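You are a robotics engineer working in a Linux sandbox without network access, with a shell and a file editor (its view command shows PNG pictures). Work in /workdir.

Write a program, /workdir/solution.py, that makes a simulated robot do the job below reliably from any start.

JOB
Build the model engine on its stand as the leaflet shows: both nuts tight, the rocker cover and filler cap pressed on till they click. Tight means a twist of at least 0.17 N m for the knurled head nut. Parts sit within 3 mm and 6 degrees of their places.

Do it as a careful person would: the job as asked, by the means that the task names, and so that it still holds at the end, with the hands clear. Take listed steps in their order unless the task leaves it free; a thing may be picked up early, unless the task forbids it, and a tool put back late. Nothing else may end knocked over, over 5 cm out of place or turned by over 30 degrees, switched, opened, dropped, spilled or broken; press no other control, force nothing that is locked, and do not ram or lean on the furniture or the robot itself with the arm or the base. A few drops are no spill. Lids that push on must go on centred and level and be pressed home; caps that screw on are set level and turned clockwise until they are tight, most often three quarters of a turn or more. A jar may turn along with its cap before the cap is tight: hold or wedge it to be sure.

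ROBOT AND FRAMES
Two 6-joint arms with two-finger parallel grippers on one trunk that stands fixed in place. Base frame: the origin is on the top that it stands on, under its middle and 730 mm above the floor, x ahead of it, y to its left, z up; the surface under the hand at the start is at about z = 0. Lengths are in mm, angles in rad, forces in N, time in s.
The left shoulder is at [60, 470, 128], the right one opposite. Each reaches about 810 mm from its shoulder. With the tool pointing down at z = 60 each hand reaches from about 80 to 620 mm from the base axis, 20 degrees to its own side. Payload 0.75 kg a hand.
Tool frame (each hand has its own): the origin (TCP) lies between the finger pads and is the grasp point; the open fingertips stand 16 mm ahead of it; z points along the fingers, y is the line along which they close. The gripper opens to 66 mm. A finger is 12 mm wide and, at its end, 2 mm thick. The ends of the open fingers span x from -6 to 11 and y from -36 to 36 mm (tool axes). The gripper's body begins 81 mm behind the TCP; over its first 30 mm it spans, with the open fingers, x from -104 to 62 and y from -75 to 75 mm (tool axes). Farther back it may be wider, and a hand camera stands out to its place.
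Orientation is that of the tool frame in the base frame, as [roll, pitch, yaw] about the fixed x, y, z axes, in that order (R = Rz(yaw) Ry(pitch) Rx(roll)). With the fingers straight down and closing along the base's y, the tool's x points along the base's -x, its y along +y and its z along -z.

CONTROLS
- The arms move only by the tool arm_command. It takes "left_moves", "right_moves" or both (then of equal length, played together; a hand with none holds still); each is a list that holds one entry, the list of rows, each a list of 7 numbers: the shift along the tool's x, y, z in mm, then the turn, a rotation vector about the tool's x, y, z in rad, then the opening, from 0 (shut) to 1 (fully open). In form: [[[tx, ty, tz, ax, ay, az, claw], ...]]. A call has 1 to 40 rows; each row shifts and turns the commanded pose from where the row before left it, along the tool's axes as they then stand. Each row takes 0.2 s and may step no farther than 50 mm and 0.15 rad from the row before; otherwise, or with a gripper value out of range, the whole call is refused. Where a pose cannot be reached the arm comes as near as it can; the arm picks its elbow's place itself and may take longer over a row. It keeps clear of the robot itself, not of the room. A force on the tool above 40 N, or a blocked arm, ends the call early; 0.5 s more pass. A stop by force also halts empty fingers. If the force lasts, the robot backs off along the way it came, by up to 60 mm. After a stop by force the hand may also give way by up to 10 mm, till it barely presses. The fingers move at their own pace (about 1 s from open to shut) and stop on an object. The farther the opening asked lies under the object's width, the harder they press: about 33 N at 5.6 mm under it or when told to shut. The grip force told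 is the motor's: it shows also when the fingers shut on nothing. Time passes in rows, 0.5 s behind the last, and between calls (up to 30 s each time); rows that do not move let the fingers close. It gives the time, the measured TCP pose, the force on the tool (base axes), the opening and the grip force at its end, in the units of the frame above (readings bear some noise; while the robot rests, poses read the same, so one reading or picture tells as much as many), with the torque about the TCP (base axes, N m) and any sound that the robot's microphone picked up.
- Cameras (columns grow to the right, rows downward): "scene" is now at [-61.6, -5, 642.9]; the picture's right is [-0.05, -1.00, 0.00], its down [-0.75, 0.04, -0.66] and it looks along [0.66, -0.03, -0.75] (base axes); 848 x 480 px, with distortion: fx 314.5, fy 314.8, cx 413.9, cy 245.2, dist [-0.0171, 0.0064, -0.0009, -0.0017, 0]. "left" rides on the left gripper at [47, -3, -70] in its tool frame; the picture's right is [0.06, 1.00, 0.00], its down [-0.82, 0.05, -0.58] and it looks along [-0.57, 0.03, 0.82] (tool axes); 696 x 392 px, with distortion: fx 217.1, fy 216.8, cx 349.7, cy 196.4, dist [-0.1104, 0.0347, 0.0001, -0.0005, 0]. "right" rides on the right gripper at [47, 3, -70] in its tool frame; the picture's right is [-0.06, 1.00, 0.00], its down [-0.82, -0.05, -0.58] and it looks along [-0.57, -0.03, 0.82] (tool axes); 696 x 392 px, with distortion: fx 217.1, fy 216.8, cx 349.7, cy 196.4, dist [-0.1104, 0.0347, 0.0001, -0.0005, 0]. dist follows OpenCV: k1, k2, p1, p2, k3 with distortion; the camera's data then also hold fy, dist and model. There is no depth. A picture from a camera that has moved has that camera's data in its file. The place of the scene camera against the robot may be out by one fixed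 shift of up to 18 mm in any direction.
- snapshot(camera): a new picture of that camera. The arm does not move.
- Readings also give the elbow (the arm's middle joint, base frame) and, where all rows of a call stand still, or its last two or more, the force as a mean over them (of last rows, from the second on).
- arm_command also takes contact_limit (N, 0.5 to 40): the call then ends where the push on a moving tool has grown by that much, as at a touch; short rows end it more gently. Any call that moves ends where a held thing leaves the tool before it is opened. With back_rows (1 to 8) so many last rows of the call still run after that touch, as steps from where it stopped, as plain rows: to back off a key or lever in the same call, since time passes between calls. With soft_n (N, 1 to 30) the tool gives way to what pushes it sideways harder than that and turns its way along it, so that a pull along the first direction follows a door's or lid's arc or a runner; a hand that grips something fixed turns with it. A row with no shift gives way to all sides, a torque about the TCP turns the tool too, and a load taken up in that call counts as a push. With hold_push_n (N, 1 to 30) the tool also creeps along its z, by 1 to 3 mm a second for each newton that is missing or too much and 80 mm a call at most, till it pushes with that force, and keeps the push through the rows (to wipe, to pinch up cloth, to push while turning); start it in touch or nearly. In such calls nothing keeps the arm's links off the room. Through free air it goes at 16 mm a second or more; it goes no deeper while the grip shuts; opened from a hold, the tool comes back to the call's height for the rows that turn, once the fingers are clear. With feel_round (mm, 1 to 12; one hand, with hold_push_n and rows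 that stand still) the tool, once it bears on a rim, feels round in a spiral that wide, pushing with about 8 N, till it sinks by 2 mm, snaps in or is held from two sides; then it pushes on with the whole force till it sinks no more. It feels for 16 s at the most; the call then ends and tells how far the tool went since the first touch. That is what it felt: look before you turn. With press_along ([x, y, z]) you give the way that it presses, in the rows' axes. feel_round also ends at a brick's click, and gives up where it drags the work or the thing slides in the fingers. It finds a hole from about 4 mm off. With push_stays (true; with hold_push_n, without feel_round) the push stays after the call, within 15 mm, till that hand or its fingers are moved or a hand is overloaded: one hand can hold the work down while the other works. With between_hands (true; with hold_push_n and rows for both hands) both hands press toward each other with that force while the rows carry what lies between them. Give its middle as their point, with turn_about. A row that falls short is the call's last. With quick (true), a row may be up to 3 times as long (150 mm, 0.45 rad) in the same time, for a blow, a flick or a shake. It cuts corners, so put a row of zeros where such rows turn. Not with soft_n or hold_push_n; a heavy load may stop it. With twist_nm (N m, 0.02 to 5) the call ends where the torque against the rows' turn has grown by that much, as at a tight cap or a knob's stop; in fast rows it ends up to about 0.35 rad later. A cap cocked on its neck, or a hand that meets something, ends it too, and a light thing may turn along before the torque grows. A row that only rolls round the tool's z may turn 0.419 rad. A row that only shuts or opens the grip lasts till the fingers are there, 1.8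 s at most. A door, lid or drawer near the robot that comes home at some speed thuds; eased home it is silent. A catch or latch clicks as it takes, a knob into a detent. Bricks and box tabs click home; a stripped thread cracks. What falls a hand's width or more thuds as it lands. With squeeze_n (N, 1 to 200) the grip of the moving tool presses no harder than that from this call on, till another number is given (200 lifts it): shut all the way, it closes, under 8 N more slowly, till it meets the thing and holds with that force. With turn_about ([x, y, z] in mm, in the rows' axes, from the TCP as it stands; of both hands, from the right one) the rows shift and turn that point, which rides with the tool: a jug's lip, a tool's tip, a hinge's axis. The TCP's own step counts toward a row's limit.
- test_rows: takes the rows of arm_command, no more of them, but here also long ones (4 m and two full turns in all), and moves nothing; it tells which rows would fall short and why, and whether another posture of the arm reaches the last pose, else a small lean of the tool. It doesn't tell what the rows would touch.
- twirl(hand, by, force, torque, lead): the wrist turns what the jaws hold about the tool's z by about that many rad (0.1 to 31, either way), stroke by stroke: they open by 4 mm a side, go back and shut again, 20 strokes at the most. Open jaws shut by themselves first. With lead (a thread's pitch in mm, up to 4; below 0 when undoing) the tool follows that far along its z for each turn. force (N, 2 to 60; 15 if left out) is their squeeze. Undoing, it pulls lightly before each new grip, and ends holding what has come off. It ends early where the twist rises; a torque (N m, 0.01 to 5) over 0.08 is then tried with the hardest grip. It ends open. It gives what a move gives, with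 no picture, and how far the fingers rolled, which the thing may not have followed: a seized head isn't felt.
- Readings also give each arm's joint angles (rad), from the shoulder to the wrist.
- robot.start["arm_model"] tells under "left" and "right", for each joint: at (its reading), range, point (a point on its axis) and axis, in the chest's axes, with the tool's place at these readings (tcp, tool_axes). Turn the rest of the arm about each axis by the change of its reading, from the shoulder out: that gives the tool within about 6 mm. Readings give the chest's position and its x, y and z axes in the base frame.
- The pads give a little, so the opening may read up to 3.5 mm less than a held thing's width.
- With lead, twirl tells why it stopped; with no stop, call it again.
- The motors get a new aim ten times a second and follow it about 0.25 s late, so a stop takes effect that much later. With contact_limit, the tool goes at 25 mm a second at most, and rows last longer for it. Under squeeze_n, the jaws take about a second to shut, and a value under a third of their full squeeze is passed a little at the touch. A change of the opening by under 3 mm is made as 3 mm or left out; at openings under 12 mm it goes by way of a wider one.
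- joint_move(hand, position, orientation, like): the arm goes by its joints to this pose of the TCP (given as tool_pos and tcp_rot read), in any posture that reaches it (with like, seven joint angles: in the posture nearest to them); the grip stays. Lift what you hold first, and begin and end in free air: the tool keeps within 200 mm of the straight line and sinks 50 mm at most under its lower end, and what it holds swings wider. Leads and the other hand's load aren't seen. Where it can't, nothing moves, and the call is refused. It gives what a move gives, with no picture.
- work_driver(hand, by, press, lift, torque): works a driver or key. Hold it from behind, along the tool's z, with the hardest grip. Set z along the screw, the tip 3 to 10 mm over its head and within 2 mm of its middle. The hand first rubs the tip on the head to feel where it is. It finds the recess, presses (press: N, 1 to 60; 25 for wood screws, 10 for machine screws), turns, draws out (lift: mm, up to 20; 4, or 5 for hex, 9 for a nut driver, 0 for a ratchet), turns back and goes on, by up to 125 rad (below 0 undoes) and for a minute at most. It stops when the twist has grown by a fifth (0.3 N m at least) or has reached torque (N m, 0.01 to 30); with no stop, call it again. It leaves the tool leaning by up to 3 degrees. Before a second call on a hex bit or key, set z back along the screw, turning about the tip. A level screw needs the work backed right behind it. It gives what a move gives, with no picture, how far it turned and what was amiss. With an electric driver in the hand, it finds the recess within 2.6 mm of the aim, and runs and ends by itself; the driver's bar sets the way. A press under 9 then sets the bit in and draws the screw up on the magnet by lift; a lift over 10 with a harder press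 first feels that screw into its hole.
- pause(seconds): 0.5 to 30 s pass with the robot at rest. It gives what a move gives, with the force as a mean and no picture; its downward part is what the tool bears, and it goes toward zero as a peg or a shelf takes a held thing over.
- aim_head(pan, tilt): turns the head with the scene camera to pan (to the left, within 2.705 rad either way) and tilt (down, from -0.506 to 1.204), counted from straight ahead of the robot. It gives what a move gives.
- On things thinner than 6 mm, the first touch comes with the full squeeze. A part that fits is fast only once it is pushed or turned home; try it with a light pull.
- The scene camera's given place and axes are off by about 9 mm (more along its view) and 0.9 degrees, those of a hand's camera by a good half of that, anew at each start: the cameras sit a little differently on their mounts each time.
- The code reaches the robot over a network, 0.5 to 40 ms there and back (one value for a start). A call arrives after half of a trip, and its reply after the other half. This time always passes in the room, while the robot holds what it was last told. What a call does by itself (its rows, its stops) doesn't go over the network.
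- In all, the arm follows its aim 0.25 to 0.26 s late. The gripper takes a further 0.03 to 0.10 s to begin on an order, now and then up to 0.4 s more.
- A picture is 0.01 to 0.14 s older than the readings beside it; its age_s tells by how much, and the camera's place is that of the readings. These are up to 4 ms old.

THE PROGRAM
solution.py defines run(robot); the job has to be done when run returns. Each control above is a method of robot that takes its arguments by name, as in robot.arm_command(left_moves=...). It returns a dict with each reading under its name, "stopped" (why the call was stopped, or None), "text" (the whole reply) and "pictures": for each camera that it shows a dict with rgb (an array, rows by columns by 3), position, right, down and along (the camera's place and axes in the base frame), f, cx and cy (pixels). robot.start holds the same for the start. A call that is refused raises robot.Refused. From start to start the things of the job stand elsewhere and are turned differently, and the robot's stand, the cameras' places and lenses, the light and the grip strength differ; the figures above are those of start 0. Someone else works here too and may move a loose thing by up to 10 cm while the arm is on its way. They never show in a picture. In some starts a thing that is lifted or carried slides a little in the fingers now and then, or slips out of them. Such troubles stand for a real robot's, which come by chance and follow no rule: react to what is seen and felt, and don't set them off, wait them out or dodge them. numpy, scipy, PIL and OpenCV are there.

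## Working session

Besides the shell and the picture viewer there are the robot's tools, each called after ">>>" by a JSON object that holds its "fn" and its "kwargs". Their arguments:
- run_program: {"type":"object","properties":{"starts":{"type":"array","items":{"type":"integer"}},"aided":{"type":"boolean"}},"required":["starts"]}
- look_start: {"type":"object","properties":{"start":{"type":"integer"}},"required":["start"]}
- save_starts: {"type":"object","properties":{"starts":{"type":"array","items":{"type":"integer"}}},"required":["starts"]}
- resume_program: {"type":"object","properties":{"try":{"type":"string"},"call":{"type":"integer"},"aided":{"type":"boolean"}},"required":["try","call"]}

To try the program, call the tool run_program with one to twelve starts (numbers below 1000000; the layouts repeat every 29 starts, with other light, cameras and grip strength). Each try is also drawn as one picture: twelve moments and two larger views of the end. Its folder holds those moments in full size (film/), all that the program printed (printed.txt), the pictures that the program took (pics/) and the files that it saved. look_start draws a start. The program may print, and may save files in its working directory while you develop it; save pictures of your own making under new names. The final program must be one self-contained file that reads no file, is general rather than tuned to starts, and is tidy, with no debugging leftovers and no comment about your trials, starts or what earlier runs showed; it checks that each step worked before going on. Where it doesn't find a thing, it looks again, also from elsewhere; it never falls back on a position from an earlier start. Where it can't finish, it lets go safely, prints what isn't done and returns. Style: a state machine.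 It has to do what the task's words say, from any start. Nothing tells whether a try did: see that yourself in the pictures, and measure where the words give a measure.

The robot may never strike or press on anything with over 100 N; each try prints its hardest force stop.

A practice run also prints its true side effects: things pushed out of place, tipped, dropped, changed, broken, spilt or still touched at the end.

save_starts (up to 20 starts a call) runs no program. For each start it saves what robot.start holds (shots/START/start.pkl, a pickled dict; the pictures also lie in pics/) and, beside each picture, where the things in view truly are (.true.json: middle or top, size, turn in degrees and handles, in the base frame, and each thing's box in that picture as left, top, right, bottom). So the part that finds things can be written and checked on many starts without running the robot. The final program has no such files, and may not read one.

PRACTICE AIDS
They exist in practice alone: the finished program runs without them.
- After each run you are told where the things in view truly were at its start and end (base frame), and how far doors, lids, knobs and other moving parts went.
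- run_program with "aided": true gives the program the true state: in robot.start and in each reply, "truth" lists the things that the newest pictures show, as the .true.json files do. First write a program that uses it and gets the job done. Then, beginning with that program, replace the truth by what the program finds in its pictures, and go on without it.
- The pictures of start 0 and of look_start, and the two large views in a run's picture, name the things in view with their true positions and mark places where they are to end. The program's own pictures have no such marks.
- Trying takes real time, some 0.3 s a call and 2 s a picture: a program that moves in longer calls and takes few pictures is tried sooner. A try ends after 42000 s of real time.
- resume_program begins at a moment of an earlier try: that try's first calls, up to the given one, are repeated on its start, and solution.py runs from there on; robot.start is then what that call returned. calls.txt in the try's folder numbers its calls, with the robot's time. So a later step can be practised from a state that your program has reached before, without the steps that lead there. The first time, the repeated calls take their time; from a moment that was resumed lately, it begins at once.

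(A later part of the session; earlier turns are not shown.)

```bash
cd /workdir; cat src/g_arm.py src/h_world.py
```

```text
from f_picture import *
# ----------------------------------------------------------------------------
# One arm: moving it in spite of friction, and what it feels
# ----------------------------------------------------------------------------


def camera_pose(data):
    axes = Rotation.from_matrix(np.array([data['right'], data['down'], data['along']]).T).as_matrix()
    return pose(data['position'], axes)


class Stopped(Exception):
    """A move ended early, or did not get where it should."""


class Arm:
    STIFFNESS = np.array([70, 250, 215, 80, 75, 12]) * 1e3
    BAND, BAND_PER_LEVER = np.array([3, 4, 7, 3, 1.5, 4.5]) / 1e3, np.array([0, 6, 0, 0, 0, 0]) / 1e3
    DROOP_PER_LEVER = np.array([0, -11, -11, 0, 0, 0]) / 1e3
    LEAST_RUN = np.array([8, 0, 0, 12, 12, 16]) / 1e3
    WRIST_REACH, ELBOW_ASIDE, TOUCH = 601.0, 545.0, 6.0
    MAST, MAST_ASIDE = np.array([-60.0, 0.0]), 95.0
    WIGGLE, WIGGLE_FORCE = 1.2, 1.2
    CREEP = 0.2  # how far the hand drifts outward in a step down

    def __init__(self, robot, side, belief):
        start = robot.start
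        self.robot, self.side = robot, side
        self.linkage = Linkage(start['arm_model'][side], np.array(start['chest position']))
        self.tool = TrueTool(belief, self.linkage)
        self.heard = ''
        self.read(start)
        self.mount = inverse(self.reading) @ camera_pose(start['pictures'][side])
        self.camera = Frame(belief, self.tool, self.mount, spread((3, 3, 7), 0.35))
        self.aim, self.aim_known = self.motors, False
        self.bias = np.zeros(6)
        self.opening, self.calibrated = WIDEST, False

    def read(self, reply):
        self.reply = reply
        self.stands_at(pose(reply[self.side + '_tool_pos'],
                            Rotation.from_euler('xyz', reply[self.side + '_tcp_rot']).as_matrix()))
        self.width = reply[self.side + '_width']
        self.force, self.moment = (np.array(reply[self.side + name]) for name in ('_wrist_force', '_moment'))
        self.heard += str(reply.get('heard') or '')

    def stands_at(self, reading):
        self.reading, self.motors = reading, self.linkage.angles(reading)
        self.tool.moved_to(self.motors)

    def strain(self, world):
        """How near a pose lies to the arm's limits: 0 when easy, over 1 when out of reach."""
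        q = self.tool.motors_for(world)
        wrist = apply(world, -self.linkage.links[2] * Z)
        stretch = length(wrist - self.linkage.shoulder)
        to_mast = length(np.linspace(self.linkage.shoulder, wrist, 25)[:, :2] - self.MAST).min()
        elbow = self.linkage.shoulder[1] + self.linkage.links[0] * np.sin(q[1]) * np.sin(q[0])
        room = ((self.WRIST_REACH - stretch) / 25, (self.ELBOW_ASIDE + elbow) / 30, (to_mast - self.MAST_ASIDE) / 30,
                (2.75 - q[2]) / 0.3, (2.0 - abs(q[3])) / 0.5, (2.15 - q[4]) / 0.05, (q[4] - 0.2) / 0.3,
                (2.95 - abs(q[5])) / 0.4)
        return max(0.0, 1 - min(room))

    def may_go(self, world):
        """Asks the robot about a pose near the arm's foot or the camera's mast, as it keeps clear of them by itself."""
        points = apply(world, hand_points(WIDEST))
        to_foot, to_mast = self.linkage.shoulder * (1, 1, 0.1) - points, points * (-1, -1, 0)
        to_body = min(np.vstack([to_foot[length(to_foot).argmin()], to_mast[length(to_mast).argmin()]]), key=length)
        if length(to_body) > 150 or length(to_foot).min() < 105:
            return length(to_body) > 150
        goal = self.tool.motors_for(pose(4 * unit(to_body)) @ world)
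        way = [self.linkage.tool(q) for q in np.linspace(self.aim, goal, 10)]
        verdict = self.test(way)
        return 'the other arm' in verdict or not re.search(rf'short: row [\d, ]*{len(way) - 1} ', verdict)

    def has_room(self):
        """Whether the arm is free all round: where it is not, a move by its joints would take another posture."""
        way = [pose(14 * side) @ self.reading for side in (NIL, X, -X, Y, -Y, -Z)]
        return 'would meet' not in self.test(way) and self.motors[4] < 2.14

    def test(self, way):
        return self.robot.test_rows(**{self.side + '_moves': [self.rows_along(way)]})['text']

    def rows_along(self, way):
        return [twist_of(inverse(a) @ b).tolist() + [self.claw] for a, b in zip(way, way[1:])]

    def friction(self, q):
        """The middle and half the width of the band in which the aim may lead a joint without moving it."""
        levers = self.linkage.levers(q)
        return self.bias + self.DROOP_PER_LEVER * levers, self.BAND + self.BAND_PER_LEVER * np.abs(levers)

    def take_aim(self, aim):
        """Sets the aim outright, after a control that has moved it by itself."""
        tool = self.linkage.tool(aim)
        try:
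            self.read(self.robot.joint_move(hand=self.side, position=tool[:3, 3].tolist(),
                                            orientation=Rotation.from_matrix(tool[:3, :3]).as_euler('xyz').tolist()))
            self.aim, self.aim_known = aim, not self.reply['stopped']
        except self.robot.Refused:
            self.aim_known = False
        if not self.aim_known:
            self.aim = self.motors

    @property
    def claw(self):
        return float(np.clip(self.opening / WIDEST, 0, 1))

    def play(self, rows, **how):
        """Runs rows, and tells why they were stopped."""
        for first in range(0, len(rows), 40):
            self.read(self.robot.arm_command(**{self.side + '_moves': [rows[first:first + 40]]}, **how))
            if self.reply['stopped']:
                self.aim, self.aim_known = self.motors, False
                break
        return self.reply['stopped']

    def rows_to(self, aims):
        rows = []
        for aim in aims:
            a, b = self.linkage.tool(self.aim), self.linkage.tool(aim)
            step = twist_of(inverse(a) @ b)
            count = int(max(length(step[:3]) / 48, length(step[3:]) / 0.145)) + 1
            rows += self.rows_along([blend(a, b, i / count) for i in range(count + 1)])
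            self.aim = aim
        return rows

    def send(self, aims, still=0):
        if self.play(self.rows_to(aims + aims[-1:] * still)):
            raise Stopped(self.reply['stopped'])

    def aims_for(self, way):
        """Aims that lead each joint along a way of motor angles by as much as its friction takes."""
        if not self.aim_known and self.has_room():
            self.take_aim(self.motors + self.friction(self.motors)[0])
        lead, last, aims = 0, self.motors, []
        for q in way:
            middle, band = self.friction(q)
            lead, last = np.clip(lead + (q - last) / 0.0015, -1, 1), q
            aims.append(q + middle + lead * band)
        return aims

    def follow(self, way, still=0):
        """Moves through free air, and learns from where the joints come to rest."""
        before = way[-2] if len(way) > 1 else self.motors
        self.send(self.aims_for(way), still)
        if length(self.linkage.tool(way[-1])[:3, 3] - self.reading[:3, 3]) > 18:
            self.aim, self.aim_known = self.motors, False
            raise Stopped('the arm fell short')
        if self.force[2] > self.TOUCH:
            return
        middle, band = self.friction(self.motors)
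        lead = self.aim - self.motors - middle
        moved = np.abs(way[-1] - before) > 0.002
        self.bias += np.where(moved, 0.6 * (lead - band * np.sign(way[-1] - before)), lead - np.clip(lead, -band, band))
        self.bias = np.clip(self.bias, -0.025, 0.025)

    def straight_way(self, goal, stride):
        here = self.tool.world
        step = twist_of(inverse(here) @ goal)
        count = int(max(length(step[:3]) / stride, length(step[3:]) / 0.1) * 1.5) + 1
        return [self.tool.motors_for(blend(here, goal, s))
                for s in np.sin(np.linspace(0, np.pi / 2, count + 1)[1:]) ** 2]

    def go(self, goal, stride=25.0, still=0):
        self.follow(self.straight_way(goal, stride), still)

    def come_down(self, goal):
        """Comes to a pose afresh from above, each joint from the same side, as friction allows no small step."""
        q = self.tool.motors_for(goal)
        away = self.tool.motors_for(pose(11 * Z) @ goal) - q
        away += np.where(away < -0.004, -1, 1) * np.maximum(self.LEAST_RUN - np.abs(away), 0)
        self.follow([q + share * away for share in (1, 1, 1, 0.65, 0.3, 0)])

    def settle(self, goal):
        """Comes down to a pose, and tells by how much it has missed it."""
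        self.come_down(goal)
        if (self.tool.world - goal)[2, 3] > 1.7:
            self.push(goal)
        return (self.tool.world - goal)[:3, 3]

    def lead_for(self, force, point):
        """By how much the aim has to lead the joints for a force at a point of the tool."""
        force = self.tool.world[:3, :3].T @ force
        return self.linkage.jacobian(self.motors).T @ np.r_[force, cross(point, force)] / self.STIFFNESS

    def push(self, goal, force=NIL, point=NIL):
        """Goes towards a pose as far as it can, with a force to spare."""
        self.send([aim + self.lead_for(force, point) for aim in self.aims_for(self.straight_way(goal, 6))], 1)

    def wiggle(self, shift, point):
        """Pushes on by a short shift, and on the way presses a point of the tool lightly to each side in turn."""
        sides = np.vstack([ring(8)[np.arange(8) * 3 % 8], NIL])
        way = [self.tool.motors_for(pose(self.WIGGLE * side + share * shift) @ self.tool.world)
               for side, share in zip(sides, np.linspace(0.4, 1, len(sides)))]
        aims = [aim + self.lead_for(self.WIGGLE_FORCE * side, point) for aim, side in zip(self.aims_for(way), sides)]
        self.send(list(np.repeat(aims, 2, axis=0)))

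    def jaws(self, opening, squeeze=200):
        """Lets the arm go slack, and then moves the fingers."""
        rows = self.rows_to(self.aims_for([self.motors]))
        self.opening = opening
        if self.play(rows + [[0.0] * 6 + [self.claw]], squeeze_n=squeeze):
            raise Stopped(self.reply['stopped'])

    def roll(self, angle, pace=0.41, **how):
        """Turns the hand about its own axis to an angle of the last joint, and tells why it was stopped."""
        self.aims_for([])
        by = float(angle - self.aim[5])
        count = int(abs(by) / pace) + 1
        self.aim = np.r_[self.aim[:5], angle]
        return self.play([[0.0] * 5 + [by / count, self.claw]] * count, **how)
from g_arm import *
# ----------------------------------------------------------------------------
# The world: where the parts are believed to be, kept up to date by looking
# ----------------------------------------------------------------------------


NUDGED, SHIFTED = spread((3, 3, 0.3), (0.2, 0.2, 2)), spread((30, 30, 0.5), (0.3, 0.3, 10))
ROLLED = spread((4, 4, 1), (1, 1, 4))


class Part(Frame):
    def __init__(self, belief, kind):
        super().__init__(belief)
        self.kind, self.name = kind, kind.name
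        self.found = self.mounted = False
        self.oversize = Oversize(belief, 0.25 / np.ptp(kind.shape.rows[:, :3], axis=0).max())

    def seen_from(self, camera):
        """The pose at which its shape should show, and its twist for a change of each state."""
        relative, slope = self.belief.between(camera, self)
        nearer = inverse(relative)[:3, 3] - self.kind.height / 2 * Z
        slope[:3, self.oversize.slots] += nearer[:, None]
        return relative @ pose(self.oversize.share * nearer), slope

    def seat_at(self, spot, sigma):
        self.put(self.parent, self.kind.most_like(spot, self.local), sigma)
        self.mounted = True

    @property
    def shape(self):
        return self.mounted and self.kind.sunk or self.kind.shape_at(self.world)

    @property
    def middle(self):
        return apply(self.world, self.kind.height / 2 * Z)

    @property
    def level(self):
        """The axes in which it has leeway: level ones while it rests on the table."""
        return pose(self.kind.height / 2 * Z, self.world[:3, :3].T) if self.parent is GROUND else np.eye(4)

    @property
    def held(self):
        return isinstance(self.parent, TrueTool)


class View:
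    """A picture with the camera that took it."""

    def __init__(self, world, camera, data):
        self.world, self.camera, self.picture = world, camera, Picture(data)
        self.fits = {}
        into = inverse(camera.world)
        for arm in world.arms:
            tool = into @ arm.tool.world
            pieces = [apply(tool, finger_points(arm.width, side)) for side in (-1, 1)]
            if arm.camera is not camera:
                pieces += [apply(tool, corners) for corners in PALM.pieces()]
                joints = apply(into, arm.linkage.chain(arm.motors)[1])
                pieces += [(joints[i:i + 2, None] + lattice(*[(-28, 28)] * 3)).reshape(-1, 3) for i in (1, 2)]
            for corners in pieces:
                self.picture.paint(self.picture.blocked, corners, 4)

    def others(self, part):
        into = inverse(self.camera.world)
        open_host = part.parent if part and part.kind.sunk else None
        return [(other.shape, into @ other.world, 1.0) for other in self.world.present()
                if other not in (part, open_host)]

    def match(self, part, leeway=None):
        """Fits a part where it is believed to be, with more leeway if it may have moved."""
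        relative, slope = part.seen_from(self.camera)
        loose = adjoint(part.level) * (0 if leeway is None else leeway)
        doubt = slope @ part.belief.cover @ slope.T + loose @ loose.T
        return best_fit(self.picture, part.shape, relative, doubt, self.others(part))

    def vouched_for(self, part):
        """Whether a large part that is mounted on it shows clearly where it should."""
        fits = (self.match(other) for other in self.world.present() if other.parent is part and other.kind.spans_studs)
        return any(fit.count > 50 and fit.share > 0.7 and fit.surprise < 3 for fit in fits)

    def shows(self, part):
        return part in self.fits and self.fits[part].good

    def track(self, part, leeway=None, need=0.4):
        """Takes in where a part shows, and tells whether it did."""
        fit, moved = self.match(part), False
        if leeway is not None and fit.count >= Fit.FEWEST and (fit.share < 0.7 or fit.surprise > 4):
            loose = self.match(part, leeway)
            if loose.share > (1.0 if fit.surprise > 4.5 else 1.15) * fit.share and not self.vouched_for(part):
                fit, moved = loose, True
        self.fits[part] = fit
        fit.good = bool(fit.share > need + 0.1 * (fit.surprise > 4.5))
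        if not fit.good:
            return False
        belief = self.world.belief
        if moved:
            part.loosen(leeway, part.level)
        if fit.surprise > 4.5:
            belief.cover[part.slots, part.slots] += np.outer(fit.shift, fit.shift) / 4
            self.camera.loosen(spread(0.05, 0.03))
            self.camera.parent.relax()
        belief.update(part.seen_from(self.camera)[1], fit.weight, fit.pull)
        return True


class World:
    def __init__(self, robot):
        self.robot, self.belief = robot, Belief()
        self.arms = [Arm(robot, side, self.belief) for side in ('left', 'right')]
        self.scene, self.whites = Frame(self.belief), {}
        self.board, self.leaflet, self.stand = (Part(self.belief, kind) for kind in (BOARD, LEAFLET, STAND))
        self.parts = [Part(self.belief, kind) for kind in KINDS for _ in kind.seats]
        for arm in self.arms:
            self.check_mount(arm, robot.start['pictures'][arm.side])

    def present(self):
        return [part for part in [self.stand] + self.parts if part.found or part.mounted]

    def named(self, name):
        return next(part for part in [self.stand] + self.parts if part.name == name)

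    def check_mount(self, arm, data):
        """Learns how a hand camera really sits from where its own fingers show."""
        relative, slope = self.belief.between(arm.camera, arm.tool)
        fit = best_fit(Picture(data), fingers_shape(arm.width), relative, slope @ self.belief.cover @ slope.T, ())
        if fit.share > 0.6:
            self.belief.update(slope, fit.weight, fit.pull)
        return fit.share > 0.6

    def view(self, arm=None):
        name = arm.side if arm else 'scene'
        data = self.robot.snapshot(camera=name)['pictures'][name]
        if arm:
            arm.stands_at(camera_pose(data) @ inverse(arm.mount))
        return View(self, arm.camera if arm else self.scene, data)

    def look(self, arm, *focus):
        """Takes a picture, and takes in the parts in focus, each with its leeway, and then the large ones nearby."""
        view = self.view(arm)
        for part, leeway in focus:
            view.track(part, leeway)
        for part in self.present():
            near = arm is None or length(part.middle - view.camera.world[:3, 3]) < 300
            if near and part.kind.ways != ROUND and not part.held and part not in view.fits:
                view.track(part, None, 0.5)
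        return view

    def floor_at(self, place):
        return BOARD_TOP * (np.abs(apply(inverse(self.board.world), place)[..., :2]) < BOARD_HALF).all(-1)

    def edge_near(self, place):
        """The way out over the board's nearest edge, and how far beyond it a place lies."""
        local = apply(inverse(self.board.world), place)[:2]
        beyond = np.abs(local) - BOARD_HALF
        return self.board.world[:3, beyond.argmax()] * np.sign(local[beyond.argmax()]), beyond.max()
```

```bash
cd /workdir; cat src/i_finding.py src/k_scout.py
```

```text
from h_world import *
# ----------------------------------------------------------------------------
# Finding the board and the parts without knowing where they are
# ----------------------------------------------------------------------------

BOARD_GRID = lattice(np.arange(-150, 151, 10), np.arange(-370, 371, 10), [BOARD_TOP])
CELL = 2.0
CELLS = lattice(np.arange(-280, 261, CELL), np.arange(-490, 491, CELL), [14]).reshape(-1, 491, 3)
LEVEL, LYING, LOOSE = spread((20, 20, 0.4), (0.2, 0.2, 8)), spread((1.5, 20, 20), (12, 2, 0.1)), spread((20, 20, 3), 8)


def find_board(view):
    """The board is the grey rectangle that has the green table all round it."""
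    picture, board = view.picture, view.world.board
    into = inverse(view.camera.world)
    xs, ys = np.arange(60, 680, 4), np.arange(-600, 560, 4)
    colour = sample(picture.rgb, picture.project(apply(into, lattice(xs, ys, [BOARD_TOP]))).reshape(len(xs), -1, 2))
    green = colour @ np.float32([-0.5, 1, -0.5]) / (colour.sum(2) + 20)
    green = np.clip(green, *np.percentile(green, (25, 75)))
    best = []
    for turn in np.arange(-12, 13) * DEG:
        cells = apply(spin(-turn), lattice(np.arange(-220, 221, 4), np.arange(-420, 421, 4), [0]))
        outside = (np.abs(cells[:, :2]) - BOARD_HALF).max(1).reshape(111, -1)
        pattern = np.sign(outside) * (np.abs(outside) < 22)
        pattern -= np.abs(pattern) * pattern.sum() / np.abs(pattern).sum()
        _, score, _, (j, i) = cv2.minMaxLoc(cv2.matchTemplate(green.astype('f4'), pattern.astype('f4'), cv2.TM_CCORR))
        best.append((score, turn, xs[i] + 220, ys[j] + 420))
    _, turn, x, y = max(best)
    board.put(GROUND, pose((x, y, 0)) @ spin(turn), spread((14, 14, 0.1), (0.01, 0.01, 1.5)))
    board.found = view.track(board)
    return board.found


def find_leaflet(view):
    """The leaflet stands somewhere behind the board."""
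    leaflet = view.world.leaflet

    def put_at(aside):
        leaflet.put(view.world.board, pose((178, aside, 0)), spread((14, 22, 1), (0.1, 1, 2)))
        return view.match(leaflet).share

    put_at(max(range(-200, 201, 50), key=put_at))
    view.track(leaflet)


def enter(view, part, seen, sigma):
    """Puts a part into the belief at the pose where a picture shows it."""
    belief = view.world.belief
    part.put(GROUND, seen, sigma)
    part.mounted = False
    relative, slope = part.seen_from(view.camera)
    fit = view.fits[part] = Fit(view.picture, part.shape, relative, slope @ belief.cover @ slope.T, relative,
                                view.others(part), (4, 3, 2, 1.5))
    part.found = bool(fit.share > 0.3)
    if part.found:
        belief.update(slope, fit.weight, fit.pull)
    return part.found


@dataclass
class Sighting:
    merit: float
    kind: Kind
    world: np.ndarray
    sigma: np.ndarray
    odds: float
    span: float = 0.0   # how many pixels of edge it explains

    @property
    def middle(self):
        return apply(self.world, self.kind.height / 2 * Z)


class Finder:
    """Explains the sharp edges in a picture that belong to nothing known as missing parts."""

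    def __init__(self, view):
        self.view, self.world, self.picture, self.eye = view, view.world, view.picture, view.camera.world
        world, picture, board = self.world, self.picture, self.world.board.world
        self.into, self.others = inverse(self.eye), view.others(None)
        grid = apply(self.into @ board, BOARD_GRID)
        grid = grid[picture.shows(grid)]
        if len(grid) > 300:
            world.whites[view.camera] = np.median(sample(picture.rgb, picture.project(grid)[None])[0], 0) + 1
        self.white = world.whites.get(view.camera, np.full(3, 100.0))
        self.scale = picture.focal[0] / (1.15 * self.eye[2, 3])
        self.known = picture.blocked.copy()
        pieces = [apply(board, corners) for corners in FIXTURES.pieces()] + ROBOT.pieces()
        pieces += [apply(board, lattice((x - 3, x + 3), (y - 3, y + 3), (0, BOARD_TOP)))
                   for x, y in BOARD_HALF * lattice((-1, 1), (-1, 1))]
        for corners in pieces:
            picture.paint(self.known, apply(self.into, corners), round(2.4 + 2 * self.scale))
        for part in world.present():
            self.explain(part)
        self.cells = apply(board, CELLS)
        seen = apply(self.into, self.cells)
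        behind = inverse(world.leaflet.world)
        self.pixels = picture.project(seen)
        self.shown = picture.shows(seen) & (length(seen) < 1.7 * self.eye[2, 3] + 20)
        self.shown[self.shown] = ~LEAFLET.shape.hides(apply(behind, self.cells[self.shown]),
                                                      apply(behind, self.eye[:3, 3]), 2 + 3 / self.scale)

    def explain(self, part):
        for corners in part.shape.pieces():
            self.picture.paint(self.known, apply(self.into @ part.world, corners), round(2.4 + 3 * self.scale))

    def bare(self):
        """The cells of the table that this picture shows."""
        return self.shown & (sample(self.known, self.pixels, cv2.INTER_NEAREST) == 0)

    def spots(self, size):
        """Places round which unexplained edges run in all directions, the clearest first."""
        gx, gy = self.picture.slope(1)
        xx, xy, yy = ((a * b).sum(2) for a, b in ((gx, gx), (gx, gy), (gy, gy)))
        sharp = np.sqrt(xx + yy) + 1e-6
        weight = np.clip(sharp - max(0.15, 3 * np.median(sharp)), 0, 1) / sharp ** 2 * (self.known == 0)
        xx, xy, yy = (cv2.GaussianBlur(sample(weight * t, self.pixels) * self.bare(), (0, 0), 0.45 * size / CELL)
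                      for t in (xx, xy, yy))
        odd, spots = (xx + yy - np.hypot(xx - yy, 2 * xy)) * np.sqrt(self.scale), []
        peaks = odd * (odd == cv2.dilate(odd, np.ones((7, 7))))
        while len(spots) < 40 and peaks.max() > 0.06:
            column, row = cv2.minMaxLoc(peaks)[3]
            spots.append((float(peaks.max()), self.cells[row, column]))
            cv2.circle(peaks, (column, row), round(size / CELL), 0, -1)
        return spots

    def on_level(self, pixel, height):
        """Where the ray through a pixel meets a level plane."""
        ray = self.eye[:3, :3] @ self.picture.rays(pixel)[0]
        return self.eye[:3, 3] + ray * (height - self.eye[2, 3]) / min(ray[2], -0.01)

    def attitudes(self, kind, place):
        """The ways in which a part may rest near a place: axes, how firmly they are known, and how likely."""
        headings = [0] if kind.ways == ROUND else np.arange(0, 360 / kind.ways, 7.5) * DEG
        ways = [(rot(heading * Z), LEVEL, 1.0) for heading in headings]
        out, beyond = self.world.edge_near(place)
        if kind.ways == ROUND:
            for heading in np.arange(0, 360, 20) * DEG:
                toppled = np.cos(heading) > 0.7 and beyond > 0
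                ways += [(rot((bearing(out) + heading) * Z) @ rot(90 * DEG * Y), LYING, 0.98 if toppled else 0.88)]
            ways += [(rot(np.pi * Y), LEVEL, 0.9)]
        if abs(beyond) < kind.size + 8 and kind.height < 20 and kind.name != 'gasket':
            tilts = (12, 26, 40, 54) if kind.ways == ROUND else (8, 18)
            ways += [(rot(tilt * DEG * cross(Z, out)) @ rot((bearing(out) + heading) * Z), LOOSE, 0.93)
                     for tilt in tilts for heading in headings]
        return ways

    def rested(self, kind, axes, pixel):
        """The pose with these axes that rests on the board or the table, with its middle at a pixel."""
        bulk = (kind.shape.corners - kind.height / 2 * Z) @ axes.T
        height, slanted = BOARD_TOP / 2 - bulk[:, 2].min(), 0.03 < abs(axes[2, 2]) < 0.998
        for _ in range(2):
            under = self.world.floor_at(self.on_level(pixel, height) + bulk * (1 if slanted else 0.5))
            height = (under - bulk[:, 2]).max() + {'gasket': RISERS, 'stand': FEET}.get(kind.name, 0)
        return pose(self.on_level(pixel, height), axes) @ pose(-kind.height / 2 * Z)

    def tint_match(self, kind, relative):
        """How well the colours at a pose are those of a kind, from 0 to 1."""
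        paints = kind.shape_at(self.eye @ relative).paints
        points = apply(relative, paints[:, :3])
        shown = ((unit(points) * (paints[:, 3:6] @ relative[:3, :3].T)).sum(1) < -0.25) & self.picture.shows(points)
        if not shown.any():
            return 0.7
        colour = sample(self.picture.rgb, self.picture.project(points[shown])[None])[0] / self.white + 0.01
        chroma, tint = colour / colour.sum(1)[:, None] - 1 / 3, paints[shown, 6:]
        alike = np.exp(-(length(unit(chroma) - unit(tint)) / 0.5) ** 2)
        alike *= np.clip(length(chroma) / (0.35 * length(tint) + 1e-9), 0, 1)
        alike = np.where(tint.any(1), alike, np.exp(-(length(chroma) / 0.08) ** 2))
        return np.maximum(alike, 0.7 * ((colour * self.white).min(1) > 200)).mean()

    def rib_match(self, kind, ribs, relative):
        """Tells the ends of a lying part apart: 1 where the shade changes more at its ribs than at the other end."""
        if ribs is None:
            return 1.0
        facing = 6.5 * apply(spin(bearing(inverse(relative)[:3, 3])), ring(18)[np.arange(-2, 3)])
        low, high = (sample(self.picture.rgb, self.picture.project(apply(relative, facing + zs[:, None, None] * Z)))
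                     for zs in np.r_[ribs, kind.height - ribs] + [[-0.8], [0.8]])
        here, there = np.abs(high - low).reshape(2, -1).mean(1) + 2
        return min(1.0, here / (1.6 * there))

    def judge(self, guess, turning=10):
        """Draws a guessed sighting onto the picture, turning it by about so many degrees at most, and rates it."""
        kind, start = guess.kind, self.into @ guess.world
        shape = kind.shape_at(guess.world)
        doubt = np.diag(np.minimum(np.hypot(guess.sigma, spread(2, 0.7)), spread(5, turning)) ** 2)
        fit = Fit(self.picture, shape, start, doubt, start, self.others, (4, 3, 3, 2, 1.5))
        if not fit.share:
            return replace(guess, merit=0.0, span=0.0)
        whole = fit.count / fit.outline.facing
        looks = self.tint_match(kind, fit.relative) * self.rib_match(kind, shape.ribs, fit.relative)
        turn = rotvec(start[:3, :3].T @ fit.relative[:3, :3]) * (guess.sigma[3:] > 3 * DEG)
        middle = self.picture.project(apply(fit.relative, kind.height / 2 * Z))
        gaps = np.minimum(length(np.diff(fit.outline.pixels, axis=0)), 2.5 * fit.outline.scale[1:])
        return replace(guess, merit=fit.share * guess.odds * np.sqrt(looks * whole), span=gaps @ fit.hits[1:],
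                       world=self.rested(kind, guess.world[:3, :3] @ rot(turn), middle))

    def sight(self, kinds, place):
        """The best explanations of what shows at a place."""
        trials, sightings = [], []
        pixel = self.picture.project(apply(self.into, place))
        scale = self.picture.focal[0] / length(place - self.eye[:3, 3])
        for kind in kinds:
            radius = (0.8 * max(kind.size, kind.height / 2) + 8) * scale
            step = max(2.0, 2 * scale, radius / 14)
            shifts = lattice(*[np.arange(-radius, radius + 1, step)] * 2)
            shifts = shifts[length(shifts) <= 1.05 * radius]
            for axes, sigma, odds in self.attitudes(kind, place):
                outline = Outline(self.picture, kind.shape_at(axes), self.into @ self.rested(kind, axes, pixel), ())
                if len(outline.points) >= 30:
                    pick = np.unique(np.linspace(0, len(outline.points) - 1, 50).astype(int))
                    scores = outline.scores(outline.pixels[pick] + shifts[:, None], pick, round(step / 2))
                    guess = self.rested(kind, axes, pixel + shifts[scores.argmax()])
                    tint = 0.2 + 0.8 * np.sqrt(self.tint_match(kind, self.into @ guess))
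                    trials.append(Sighting(scores.max() * odds * tint, kind, guess, sigma, odds))
        trials = best_first(trials)
        for kind in kinds:
            sightings += [self.judge(trial) for trial in [trial for trial in trials if trial.kind is kind][:6]
                          if trial.merit > max(0.6 * trials[0].merit, 0.15)]
        return sightings


def best_first(sightings):
    return sorted(sightings, key=lambda sighting: -sighting.merit)


def ranked(sightings):
    """The best first, where those that explain less of the picture than others count for less."""
    most = max([sighting.span for sighting in sightings], default=0) + 1e-6
    return best_first(replace(sighting, merit=sighting.merit * np.sqrt(sighting.span / most)) for sighting in sightings)
from j_plan import *
# ----------------------------------------------------------------------------
# Looking about: the survey, the arms' calibration, and the search for parts
# ----------------------------------------------------------------------------


@dataclass(eq=False)
class Lead:
    """Something unexplained, and from where it was seen."""
    strength: float
    place: np.ndarray
    eye: np.ndarray

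    def as_top_of(self, kind):
        """Where a tall part's middle is, if its top was all that showed."""
        ray = self.eye - self.place
        return self.place + ray / ray[2] * (BOARD_TOP + kind.height - self.place[2]) - kind.height / 2 * Z


class Scout:
    def __init__(self, world):
        self.world, self.leads, self.blanks, self.doubtful = world, [], [], {}
        self.unseen = np.ones(CELLS.shape[:2], np.float32)

    def missing(self, large=False):
        parts = [part for part in [self.world.stand] + self.world.parts if not part.found]
        return list(dict.fromkeys(part.kind for part in parts if not large or part.kind.ways != ROUND))

    def sought(self):
        return list(dict.fromkeys(self.missing() + [part.kind for part in self.doubtful]))

    def vacancy(self, sighting):
        """The part that a sighting may be: a missing one, or else one that was seen far less clearly."""
        parts = [part for part in [self.world.stand] + self.world.parts if not part.found]
        parts += [part for part in sorted(self.doubtful, key=self.doubtful.get)
                  if self.doubtful[part] < sighting.merit - 0.1]
        return next((part for part in parts if part.kind is sighting.kind), None)

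    def adopt(self, view, sighting):
        world, part, sigma = self.world, self.vacancy(sighting), sighting.sigma
        self.doubtful.pop(part, None)
        if np.ptp(world.floor_at(apply(sighting.world, 1.2 * part.kind.shape.corners))):
            sigma = np.hypot(sigma, spread(3 if part.kind.ways == ROUND else 1.5, (1.2, 1.2, 0)))
        if enter(view, part, sighting.world, sigma):
            if sighting.merit < 0.5:
                self.doubtful[part] = sighting.merit
            into = inverse(part.world)
            self.leads = [lead for lead in self.leads if not part.kind.shape.hides(
                apply(into, [lead.place + 15 * unit(lead.place - lead.eye)]), apply(into, lead.eye), 6)[0]]
        return part

    def survey(self, pan):
        """Finds the board, the leaflet and the large parts with the scene camera."""
        world = self.world
        world.robot.aim_head(pan=pan, tilt=1.0)
        data = world.robot.snapshot(camera='scene')['pictures']['scene']
        world.scene.put(GROUND, camera_pose(data), spread((11, 10, 13), 0.85))
        view = View(world, world.scene, data)
        if not (view.track(world.board) if world.board.found else find_board(view)):
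            return
        find_leaflet(view)
        for part in world.present():
            if part.kind.ways != ROUND:
                view.track(part)
        for kind in sorted(self.missing(True), key=lambda kind: -kind.size):
            finder, sightings = Finder(view), []
            for _, place in finder.spots(np.clip(0.7 * kind.size, 28, 50))[:14]:
                sightings += finder.sight([kind], place)
                if any(sighting.merit > 0.75 for sighting in sightings):
                    break
            best = max(sightings, key=lambda sighting: sighting.merit, default=None)
            if best and best.merit > 0.42:
                self.adopt(view, best)

    def calibrate(self, arm):
        """Learns an arm's errors by looking at known parts in several postures; tells in how many it saw them."""
        world, shoulder, seen = self.world, arm.linkage.shoulder, 0
        near = min((part for part in world.present() if part.name in ('stand', 'block', 'head')),
                   key=lambda part: length(part.middle - shoulder))
        for part, turn, lean, height in ((near, -70, 0, 150), (near, 60, 0, 135), (world.stand, 100, 25, 190),
                                         (world.stand, 0, 20, 190), (world.stand, -100, 25, 190)):
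            out = unit((part.middle - shoulder) * (1, 1, 0))
            axes = rot(bearing(out) * Z) @ rot(-lean * DEG * Y) @ rot(turn * DEG * Z) @ DOWN
            place = part.middle * (1, 1, 0) + height * (Z - 0.7 * np.tan(lean * DEG) * out)
            fly(world, arm, lifted(arm, pose(place, axes)))
            seen += any(fit.good for fit in world.look(arm, (part, SHIFTED)).fits.values())
            if not turn:
                world.check_mount(arm, world.robot.snapshot(camera=arm.side)['pictures'][arm.side])
        return seen

    def note(self, finder):
        """Keeps what a picture leaves unexplained, and what it shows to be bare."""
        self.unseen *= 1 - finder.bare() * (0.6 if finder.view.camera is self.world.scene else 0.9)
        for strength, place in finder.spots(20):
            if all(length(place - old) > 18 for old in self.blanks + [lead.place for lead in self.leads]):
                self.leads.append(Lead(strength, place, finder.eye[:3, 3]))

    def search(self, most):
        """Inspects so many places at most, till no part is missing, and all clear leads while one is in doubt."""
        park(self.world)
        self.leads, self.blanks, self.doubtful = [], [], {}
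        self.unseen[:] = 1
        self.note(Finder(self.world.look(None, (self.world.board, None))))
        for _ in range(most):
            if self.missing() or (self.doubtful and self.clear_leads()):
                self.inspect(self.next_lead())

    def clear_leads(self):
        return [lead for lead in self.leads if lead.strength > 0.2]

    def next_lead(self):
        """The clear lead nearest to where a part was lost; failing that, the place that has been seen least."""
        world = self.world
        lost = next((part.middle for part in world.parts if not part.found and part.local[:3, 3].any()), 3000 * Y)
        if clear := self.clear_leads():
            return min(clear, key=lambda lead: length((lead.place - lost)[:2]) - 300 * min(lead.strength, 0.35))
        cells = apply(world.board.world, CELLS)
        beyond = np.maximum((np.abs(CELLS[..., :2]) - BOARD_HALF).max(2), 0)
        chance = self.unseen * (Relief(world).clearance(cells) > 8) * np.exp(-(beyond / 70) ** 2)
        chance *= 1 + 4 * np.exp(-(length((cells - lost)[..., :2]) / 100) ** 2)
        chance = cv2.GaussianBlur(chance, (0, 0), 12 / CELL)
        faint = max(self.leads, key=lambda lead: lead.strength, default=None)
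        if faint and faint.strength > 0.25 * chance.max():
            return faint
        place = cells[np.unravel_index(chance.argmax(), chance.shape)]
        return Lead(0, place, place + Z)

    def inspect(self, lead):
        """Looks at a place, from several sides where in doubt, and adopts the missing part that is there."""
        world, place, finders, guesses, best = self.world, lead.place, [], [], None
        self.leads = [other for other in self.leads if length(other.place - place) > 10]
        self.unseen[length(apply(world.board.world, CELLS) - place) < 20] *= 0.3
        crowded = any(length(other.place - place) < 90 for other in self.clear_leads())
        tallest = max(kind.height for kind in self.sought())
        for least, margin in ((0.55, 0.12), (0.36, 0.06), (0.31, 0)):
            lowest = 55 if best and best.kind.height < 40 and not crowded else max(85, tallest + 25)
            view = visit(world, place, (world.board, None), lowest=lowest, unlike=[old.eye[:3, 3] for old in finders])
            if not view:
                break
            finder = Finder(view)
            finders.append(finder)
            spots = [spot for _, spot in finder.spots(20) if length(spot - place) < 25]
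            guesses += ranked(finder.sight(self.sought(), spots[0] if spots else place))[:5]
            for kind in self.sought():
                if kind.height > 40 and all(guess.merit < 0.45 for guess in guesses):
                    guesses += [guess for guess in finder.sight([kind], lead.as_top_of(kind)) if guess.merit > 0.36]
            guesses = ranked([agreed(finders, guess) for guess in guesses]) if finders[1:] else best_first(guesses)
            if not guesses or (guesses[0].merit < 0.3 and not spots):
                break
            best = guesses[0]
            rivals = [guess.merit for guess in guesses if length(guess.middle - best.middle) < 15
                      and (guess.kind is not best.kind or guess.world[:3, 2] @ best.world[:3, 2] < 0.85)]
            print('   sight', [(g.kind.name, round(tilt_of(g.world) / DEG), round(float(g.merit), 2)) for g in guesses[:4]])  # DEBUG
            if best.merit >= max(least, max(rivals, default=0) + margin) and (best.sigma is LEVEL or finders[1:]):
                if self.vacancy(best) and self.adopt(view, best).found:
                    return self.note(Finder(view))
            if best.merit > 0.36:
                place = np.r_[best.middle[:2], place[2]]
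        self.blanks.append(lead.place)
        for finder in finders[:1]:
            self.note(finder)


def agreed(finders, guess):
    """A sighting as several pictures rate it together."""
    verdicts = [finder.judge(guess, 3) for finder in finders]
    return replace(verdicts[-1], merit=np.mean([verdict.merit for verdict in verdicts]),
                   span=sum(verdict.span for verdict in verdicts))
```

```bash
cd /workdir; cat src/j_plan.py
```

```text
from i_finding import *
# ----------------------------------------------------------------------------
# Room for the hand, and ways through the air
# ----------------------------------------------------------------------------

PARKED = {'left': pose((270, 380, 230), DOWN), 'right': pose((300, -400, 230), DOWN)}


class Relief:
    """The height of everything on the table, in cells of 1 mm, widened by several margins."""

    CORNER, CELLS = np.array([-100.0, -700.0]), (850, 1400)
    MARGINS = (1, 3, 7, 14)
    CLUTTER, MAST = lattice((250, 400), (-700, 700), [150]), 55 * ring(12) + 700 * Z

    def __init__(self, world, *without, reserved=()):
        board = [lattice(*np.outer(BOARD_HALF, (-1, 1)), [BOARD_TOP]), self.CLUTTER] + FIXTURES.pieces()
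        pieces = [apply(world.board.world, corners) for corners in board] + ROBOT.pieces() + [self.MAST, *reserved]
        pieces += [apply(part.world, corners) for part in {world.stand, world.leaflet, *world.present()} - {*without}
                   for corners in part.kind.shape.pieces() if not (part.mounted and part.name == 'gasket')]
        heights = np.zeros(self.CELLS, np.int16)
        for corners in sorted(pieces, key=lambda corners: corners[:, 2].max()):
            hull = cv2.convexHull((corners[:, 1::-1] - self.CORNER[::-1]).round().astype(np.int32))
            cv2.fillConvexPoly(heights, hull, round(corners[:, 2].max()))
        self.maps = [cv2.dilate(heights, cv2.getStructuringElement(cv2.MORPH_ELLIPSE, (2 * m + 1,) * 2))
                     for m in self.MARGINS]

    def cells(self, points):
        cells = np.clip((points[..., :2] - self.CORNER + 0.5).astype(int), 0, np.array(self.CELLS) - 1)
        return cells[..., 0], cells[..., 1]

    def room(self, points, shyness=1.0):
        """The widest margin that the points keep; shyness is the share of it that they need below them too."""
        cells = self.cells(points)
        for margin, heights in zip(self.MARGINS[::-1], self.maps[::-1]):
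            if (points[..., 2] - shyness * margin > heights[cells] - 0.6).all():
                return margin
        return 0

    def clearance(self, points):
        """How far points lie from the nearest thing that stands on the board or the table."""
        bare = self.maps[0] < BOARD_TOP + 3
        return cv2.distanceTransform(bare.astype(np.uint8), cv2.DIST_L2, 5)[self.cells(points)]


def awkwardness(arm, relief, tool, rise, points):
    """A cost for working at a pose and coming to it from above; infinite where that can't be done."""
    if tool[2, 2] > -0.6 or abs(tool[2, 1]) > 0.35:
        return np.inf
    strain = arm.strain(pose(rise * Z) @ tool)
    if strain > 1:
        return np.inf
    strain = max(strain, arm.strain(tool))
    room = relief.room(apply(tool, points) + 3 * Z, np.clip((TIP - points[:, 2] - 8) / 40, 0, 1))
    if strain > 1 or not room:
        return np.inf
    return 2 * strain ** 2 + 3 / room + 0.1 * abs(arm.tool.motors_for(tool)[5]) + 3 * abs(tool[2, 1])


def lifted(arm, tool, height=0):
    """The pose raised to a height, and drawn in towards the shoulder as far as it takes to reach it."""
    tool = pose(max(height - tool[2, 3], 0) * Z) @ tool
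    wrist = apply(tool, -arm.linkage.links[2] * Z) - arm.linkage.shoulder
    beyond = length(wrist[:2]) - np.sqrt(max((arm.WRIST_REACH - 0.5) ** 2 - wrist[2] ** 2, 0))
    return pose(-max(beyond, 0) * unit(wrist * (1, 1, 0))) @ tool


def air_way(arm, relief, goal, points):
    """Motor angles that go up as far as needed, across and down to the goal."""
    here, best = arm.tool.world, None
    lowest = min(here[2, 3], goal[2, 3], 300)
    if length((goal - here)[:2, 3]) > 40:
        lowest = max(lowest, 80 - (points @ here[2, :3]).min())
    for height in np.arange(lowest, 330, 25):
        up, over = lifted(arm, here, height), lifted(arm, goal, height)
        shares = np.linspace(0, 1, 6)
        rise = [arm.tool.motors_for(blend(here, up, s)) for s in shares]
        fall = [arm.tool.motors_for(blend(over, goal, s)) for s in shares]
        way = np.vstack([rise[:-1], np.linspace(rise[-1], fall[0], 50), fall[1:]])
        tools = np.array([arm.tool.world_at(q) for q in way])
        rooms = [relief.room(apply(tool, points)) for tool in tools[5:-5]]
        cost = np.mean(1 / (np.array(rooms) + 0.01)) + height / 5000
        if best is None or cost < best[0]:
            best = cost, way, tools
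        if min(rooms) == relief.MARGINS[-1]:
            break
    _, way, tools = best
    steps = np.array([twist_of(inverse(a) @ b) for a, b in zip(tools, tools[1:])])
    rows = np.r_[0, np.cumsum(np.maximum(length(steps[:, :3]) / 40, length(steps[:, 3:]) / 0.13) + 1e-6)]
    ticks = np.arange(int(rows[-1]) + 3)
    ticks = np.cumsum(np.minimum(np.minimum(ticks + 1, ticks[::-1] + 0.4), 2.4))
    return np.array([np.interp(ticks / ticks[-1] * rows[-1], rows, q) for q in way.T]).T


def fly(world, arm, goal):
    """Takes a hand, with what it holds, through the air to a pose."""
    held = next((part for part in world.present() if part.parent is arm.tool), None)
    points = hand_points(round(max(arm.width, arm.opening)))
    if held:
        points = np.vstack([points, apply(held.local, held.kind.shape.filling(10))])
    arm.follow(air_way(arm, Relief(world, held), goal, points), 1)


def park(world, but=None):
    for arm in world.arms:
        if arm is not but and length((arm.tool.world - PARKED[arm.side])[:3, 3]) > 45:
            fly(world, arm, PARKED[arm.side])


def viewpoint(world, place, lowest=85, unlike=(), subject=None):
    """An arm and a pose from which its camera sees a place from close by, and not from where it was seen before."""
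    options, relief = [], Relief(world)
    screens = [(part.kind.shape, inverse(part.world)) for part in world.present()
               if part is not subject and length(part.middle - place) < 160]
    around = place + 12 * ring(6)
    for arm in world.arms:
        for turn, lean, height in lattice((0, -50, 50, -100, 100, -140, 140), (0, 20, 35), lowest + np.r_[0, 30, 80]):
            axes = rot(bearing(place - arm.linkage.shoulder) * Z) @ rot(-lean * DEG * Y) @ rot(turn * DEG * Z) @ DOWN
            tool = lifted(arm, pose(place + height * Z - axes @ (-0.15 * height, 0, height) * (1, 1, 0), axes))
            eye = (tool @ arm.camera.local)[:3, 3]
            cost = awkwardness(arm, relief, tool, 0, hand_points(WIDEST) + 15 * Z) + length(eye - place) / 50
            cost += lean / 60 + length((tool - arm.tool.world)[:3, 3]) / 700 + abs(turn) / 300
            cost += sum(3 * shape.hides(apply(into, around), apply(into, eye), 0).mean() for shape, into in screens)
            cost += sum(5 * max(0.7 - length(unit(eye - place) - unit(old - place)), 0) for old in unlike)
            options.append((cost, arm, tool))
    options.sort(key=lambda option: option[0])
    return next(((arm, tool) for cost, arm, tool in options if cost < np.inf and arm.may_go(tool)), (None, None))


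def visit(world, place, *focus, **how):
    """Looks at a place with a hand's camera; gives nothing where none can get there."""
    arm, tool = viewpoint(world, place, **how)
    if arm:
        park(world, arm)
        arm.opening = WIDEST
        fly(world, arm, tool)
        return world.look(arm, *focus)


# ----------------------------------------------------------------------------
# Planning how to take a part and where to put it
# ----------------------------------------------------------------------------


@dataclass(eq=False)
class Grasp:
    tool: np.ndarray    # the tool's pose in the part's frame
    cost: float


def grasps_of(kind, leans):
    """The hand leans about the line of closing; beyond 30 degrees it takes a part by the very tips."""
    grasps = []
    for lean in np.multiply(leans, DEG):
        depth = (kind.pinch - kind.lowest - 5 * abs(np.sin(lean))) / np.cos(lean) if abs(lean) < 31 * DEG else 5.0
        tool = pose(kind.pinch * Z, DOWN @ rot(lean * Y)) @ pose((-2.5, 0, depth - TIP))
        grasps.append(Grasp(tool, 3 * abs(lean)))
    return grasps


def opening_for(kind):
    return min(kind.width + (10 if kind.name == 'head' else 14), WIDEST)


@dataclass
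class Move:
    """A part's way from one pose to another in one grip."""
    cost: float = np.inf
    part: Part = None
    arm: Arm = None
    grasp: Grasp = None
    start: np.ndarray = None
    goal: np.ndarray = None
    mounts: bool = False


def cheapest(moves):
    return min([Move(), *moves], key=lambda move: move.cost)


class Planner:
    def __init__(self, world, part, seat=None):
        self.world, self.part, self.kind, self.seat = world, part, part.kind, seat
        self.relief = Relief(world, part)
        self.grasps = grasps_of(part.kind, (0, 10, -10, 20, -20, 30, -30) + (40, -40) * (part.kind.ways == 2))

    def easiest(self, arm, grasp, choices, opening, rise):
        """Of some poses of the part, each with a cost of its own, the easiest in a grasp."""
        best = np.inf, None
        for cost, place in choices:
            if cost + 0.25 < best[0]:
                cost += awkwardness(arm, self.relief, place @ grasp.tool, rise, hand_points(opening))
                if cost < best[0] and arm.may_go(place @ grasp.tool):
                    best = cost, place
        return best

    def takings(self, start, grasps):
        """The ways to pick the part up from a pose."""
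        if self.kind.ways == ROUND and abs(start[2, 2]) < 0.99:
            start = start @ spin(bearing(start[2]))
        choices = [(0, start @ turn) for turn in self.kind.alike]
        for arm, grasp in product(self.world.arms, grasps):
            cost, place = self.easiest(arm, grasp, choices, opening_for(self.kind), 40)
            if cost < np.inf:
                yield Move(cost, self.part, arm, grasp, place)

    @cached_property
    def mountings(self):
        kind = self.kind
        choices = [(0, self.seat @ pose(kind.rest * Z) @ turn) for turn in kind.alike]
        return {(arm, grasp): self.easiest(arm, grasp, choices, kind.width + 7, kind.depth - kind.rest + 13)
                for arm, grasp in product(self.world.arms, self.grasps)}

    def direct(self, start):
        moves = []
        for move in self.takings(start, self.grasps):
            cost, goal = self.mountings[move.arm, move.grasp]
            moves.append(replace(move, cost=move.cost + cost + move.grasp.cost, goal=goal, mounts=True))
        return cheapest(moves)

    def free_places(self, reserved):
        places, relief = apply(self.world.board.world, BOARD_GRID), Relief(self.world, self.part, reserved=reserved)
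        to_edge = (BOARD_HALF - np.abs(BOARD_GRID[:, :2])).min(1)
        room, chosen = np.minimum(relief.clearance(places), to_edge + 10) - self.kind.size, []
        while len(chosen) < 8 and room.max() > (28 if len(chosen) > 3 else 8):
            chosen.append(places[room.argmax()])
            room[length(places - chosen[-1]) < 75] = 0
        return chosen

    def resting(self, place, tilt):
        """The part's poses at a place, with a tilt, for all headings."""
        axes = rot(tilt * Y)
        tilted = pose(-(self.kind.shape.corners @ axes.T)[:, 2].min() * Z - axes[0, 2] * self.kind.pinch * X, axes)
        return [pose(place) @ spin(heading * DEG) @ tilted for heading in range(0, 360, 15)]

    def set_down(self, takings, choices):
        choices, best = sorted(choices, key=lambda choice: choice[0]), Move()
        for move in takings:
            if move.cost < best.cost:
                cost, goal = self.easiest(move.arm, move.grasp, choices, opening_for(self.kind), 40)
                if goal is not None:
                    cost += sum(4 * (1 + (end @ move.grasp.tool)[2, 2]) for end in (move.start, goal))
                    best = cheapest([best, replace(move, cost=move.cost + cost, goal=goal)])
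        return best

    def detour(self, *reserved):
        """A move that stands the part up where it can be mounted from, or else lays it where it can be stood up."""
        kind, places = self.kind, self.free_places(reserved)
        round_grasps = grasps_of(kind, np.arange(-180, 180, 7.5))
        takings = list(self.takings(self.part.world, round_grasps if kind.ways == ROUND else self.grasps))
        foot = length(kind.shape.corners[kind.shape.corners[:, 2] < 1, :2]).min()
        slack = min(0.35 * np.arctan2(foot, kind.height / 2), 15 * DEG)
        upright = []
        for place in places:
            onward = self.direct(pose(place) @ spin(bearing(self.seat[:3, 0]))).cost
            for share in (0, 0.5, -0.5, 1, -1) if kind.ways == ROUND else [0]:
                upright += [(onward + 1.5 * abs(share) + length(place - self.part.middle) / 600, goal)
                            for goal in self.resting(place, share * slack)]
        move = self.set_down(takings, upright)
        if move.cost < 9 or kind.ways != ROUND:
            return move
        halfway = grasps_of(kind, (45, -45))
        lying = [(2 * cheapest(self.takings(goal, halfway)).cost, goal) for place in places
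                 for goal in self.resting(place, 90 * DEG)]
        laid = self.set_down(takings, lying + [(cost, goal @ spin(np.pi)) for cost, goal in lying])
        return cheapest([move, replace(laid, cost=laid.cost + 6)])

    def next_move(self):
        if tilt_of(self.part.world) < 7 * DEG:
            move = self.direct(self.part.world)
            if move.cost < 6 or self.kind.name in ('gasket', 'radiator'):
                return move
            return cheapest([move, self.detour()])
        return self.detour()


FINGERTIP = np.array([2.5, WIDEST / 2 + 2, TIP])


def piston_push(world, mouth):
    """An arm, its axes and the fingertip with which it can go down a bore."""
    relief, options = Relief(world), []
    for arm, side, lean, heading in product(world.arms, (-1, 1), (0, 12, -12), range(0, 360, 15)):
        tip, axes = FINGERTIP * (1, side, 1), mouth[:3, :3] @ rot(heading * DEG * Z) @ DOWN @ rot(lean * DEG * Y)
        tool = pose(mouth[:3, 3] - axes @ tip, axes)
        travel = twist_of(inverse(arm.tool.world) @ tool)
        cost = awkwardness(arm, relief, pose(5 * Z) @ tool, 25, hand_points(WIDEST)) + abs(lean) / 10
        options.append((cost + length(travel[:3]) / 400 + length(travel[3:]) / 8, arm, axes, tip))
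    cost, arm, axes, tip = min(options, key=lambda option: option[0])
    return arm if cost < np.inf else None, axes, tip


def over_nut(seat, roll):
    """The tool's pose for turning a nut, with the fingertips about as high as the valve gear."""
    return seat @ pose((6 + TIP) * Z) @ spin(roll) @ pose(NIL, DOWN)


def outward(arm, seat):
    return bearing(seat[:3, 3] - arm.linkage.shoulder) - bearing(seat[:3, 0])


def turning_strain(arm, seat):
    return arm.strain(pose(10 * Z) @ over_nut(seat, outward(arm, seat)))


class StandPlanner:
    """Plans a small shift of the stand, where the large parts and the nuts could not be reached on it otherwise."""

    SHIFTS, TURNS = np.vstack([r * ring(24) for r in (20, 30, 42, 60, 80)]), (0, 12, -12, 24, -24, 36, -36)
    BULK, SUPPORTS = STAND.shape.filling(10), np.vstack([0.9 * STAND.shape.corners[:8:2], NIL])

    def __init__(self, world):
        self.world, self.start, self.needs = world, world.stand.world, []
        self.small = [part for part in world.present() if part.kind.ways == ROUND]
        self.relief = Relief(world, world.stand, *self.small)
        for part in world.present():
            if part.kind.host == 'stand' and part.kind.ways != ROUND:
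                planner, over = Planner(world, part), pose(part.kind.seats[0]) @ pose((part.kind.depth + 15) * Z)
                self.needs.append([(move.arm, over @ turn @ move.grasp.tool) for turn in part.kind.alike
                                   for move in planner.takings(part.world, planner.grasps)])

    def strain(self, place):
        nuts = [min(turning_strain(arm, place @ pose((x, 0, HEAD_TOP))) for arm in self.world.arms) for x in STUDS]
        return max(nuts + [min(arm.strain(place @ tool) for arm, tool in need) for need in self.needs if need])

    def stays_level(self, place):
        """Neither its feet nor its middle may come up to the board's edge, from either side."""
        before, after = (np.array([self.world.edge_near(point)[1] for point in apply(end, self.SUPPORTS)])
                         for end in (self.start, place))
        return (after * np.sign(before) > np.minimum(np.abs(before), (12, 12, 12, 12, 40)) - 1).all()

    def swept(self, place):
        return np.vstack([apply(blend(self.start, place, share), self.BULK) for share in (0.5, 1)])

    def in_the_way(self, place):
        swept = self.swept(place)[:, None, :2]
        return [part for part in self.small if length(part.middle - place[:3, 3]) < 200
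                and length(swept - apply(part.world, part.kind.shape.corners)[:, :2]).min() < 9]

    def next_move(self, bearable):
        """The shift, or first the move of a small part that is in its way; none while the strain is bearable."""
        world, now, choices = self.world, self.strain(self.start), []
        if now < bearable:
            return Move()
        for shift, turn in product(self.SHIFTS, self.TURNS):
            goal = pose(self.start[:3, 3] + shift, rot(turn * DEG * Z) @ self.start[:3, :3])
            room = self.stays_level(goal) and self.relief.room(self.swept(goal) + 6 * Z, 0)
            if room >= 7 and (after := self.strain(goal)) < min(now - 0.1, 0.9):
                choices.append((4 * after ** 2 + length(shift) / 40 + abs(turn) / 25 + 7 / room
                                + 3 * (len(self.in_the_way(goal)) + (length(shift) > 45) + (abs(turn) > 25)), goal))
        planner = Planner(world, world.stand)
        planner.relief = Relief(world)
        takings = list(planner.takings(self.start, planner.grasps))
        planner.relief = self.relief
        move = planner.set_down(takings, choices)
        if move.arm and (obstacles := self.in_the_way(move.goal)):
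            return Planner(world, obstacles[0], move.goal @ pose(STUD_TOP * Z)).detour(self.swept(move.goal))
        return move
```

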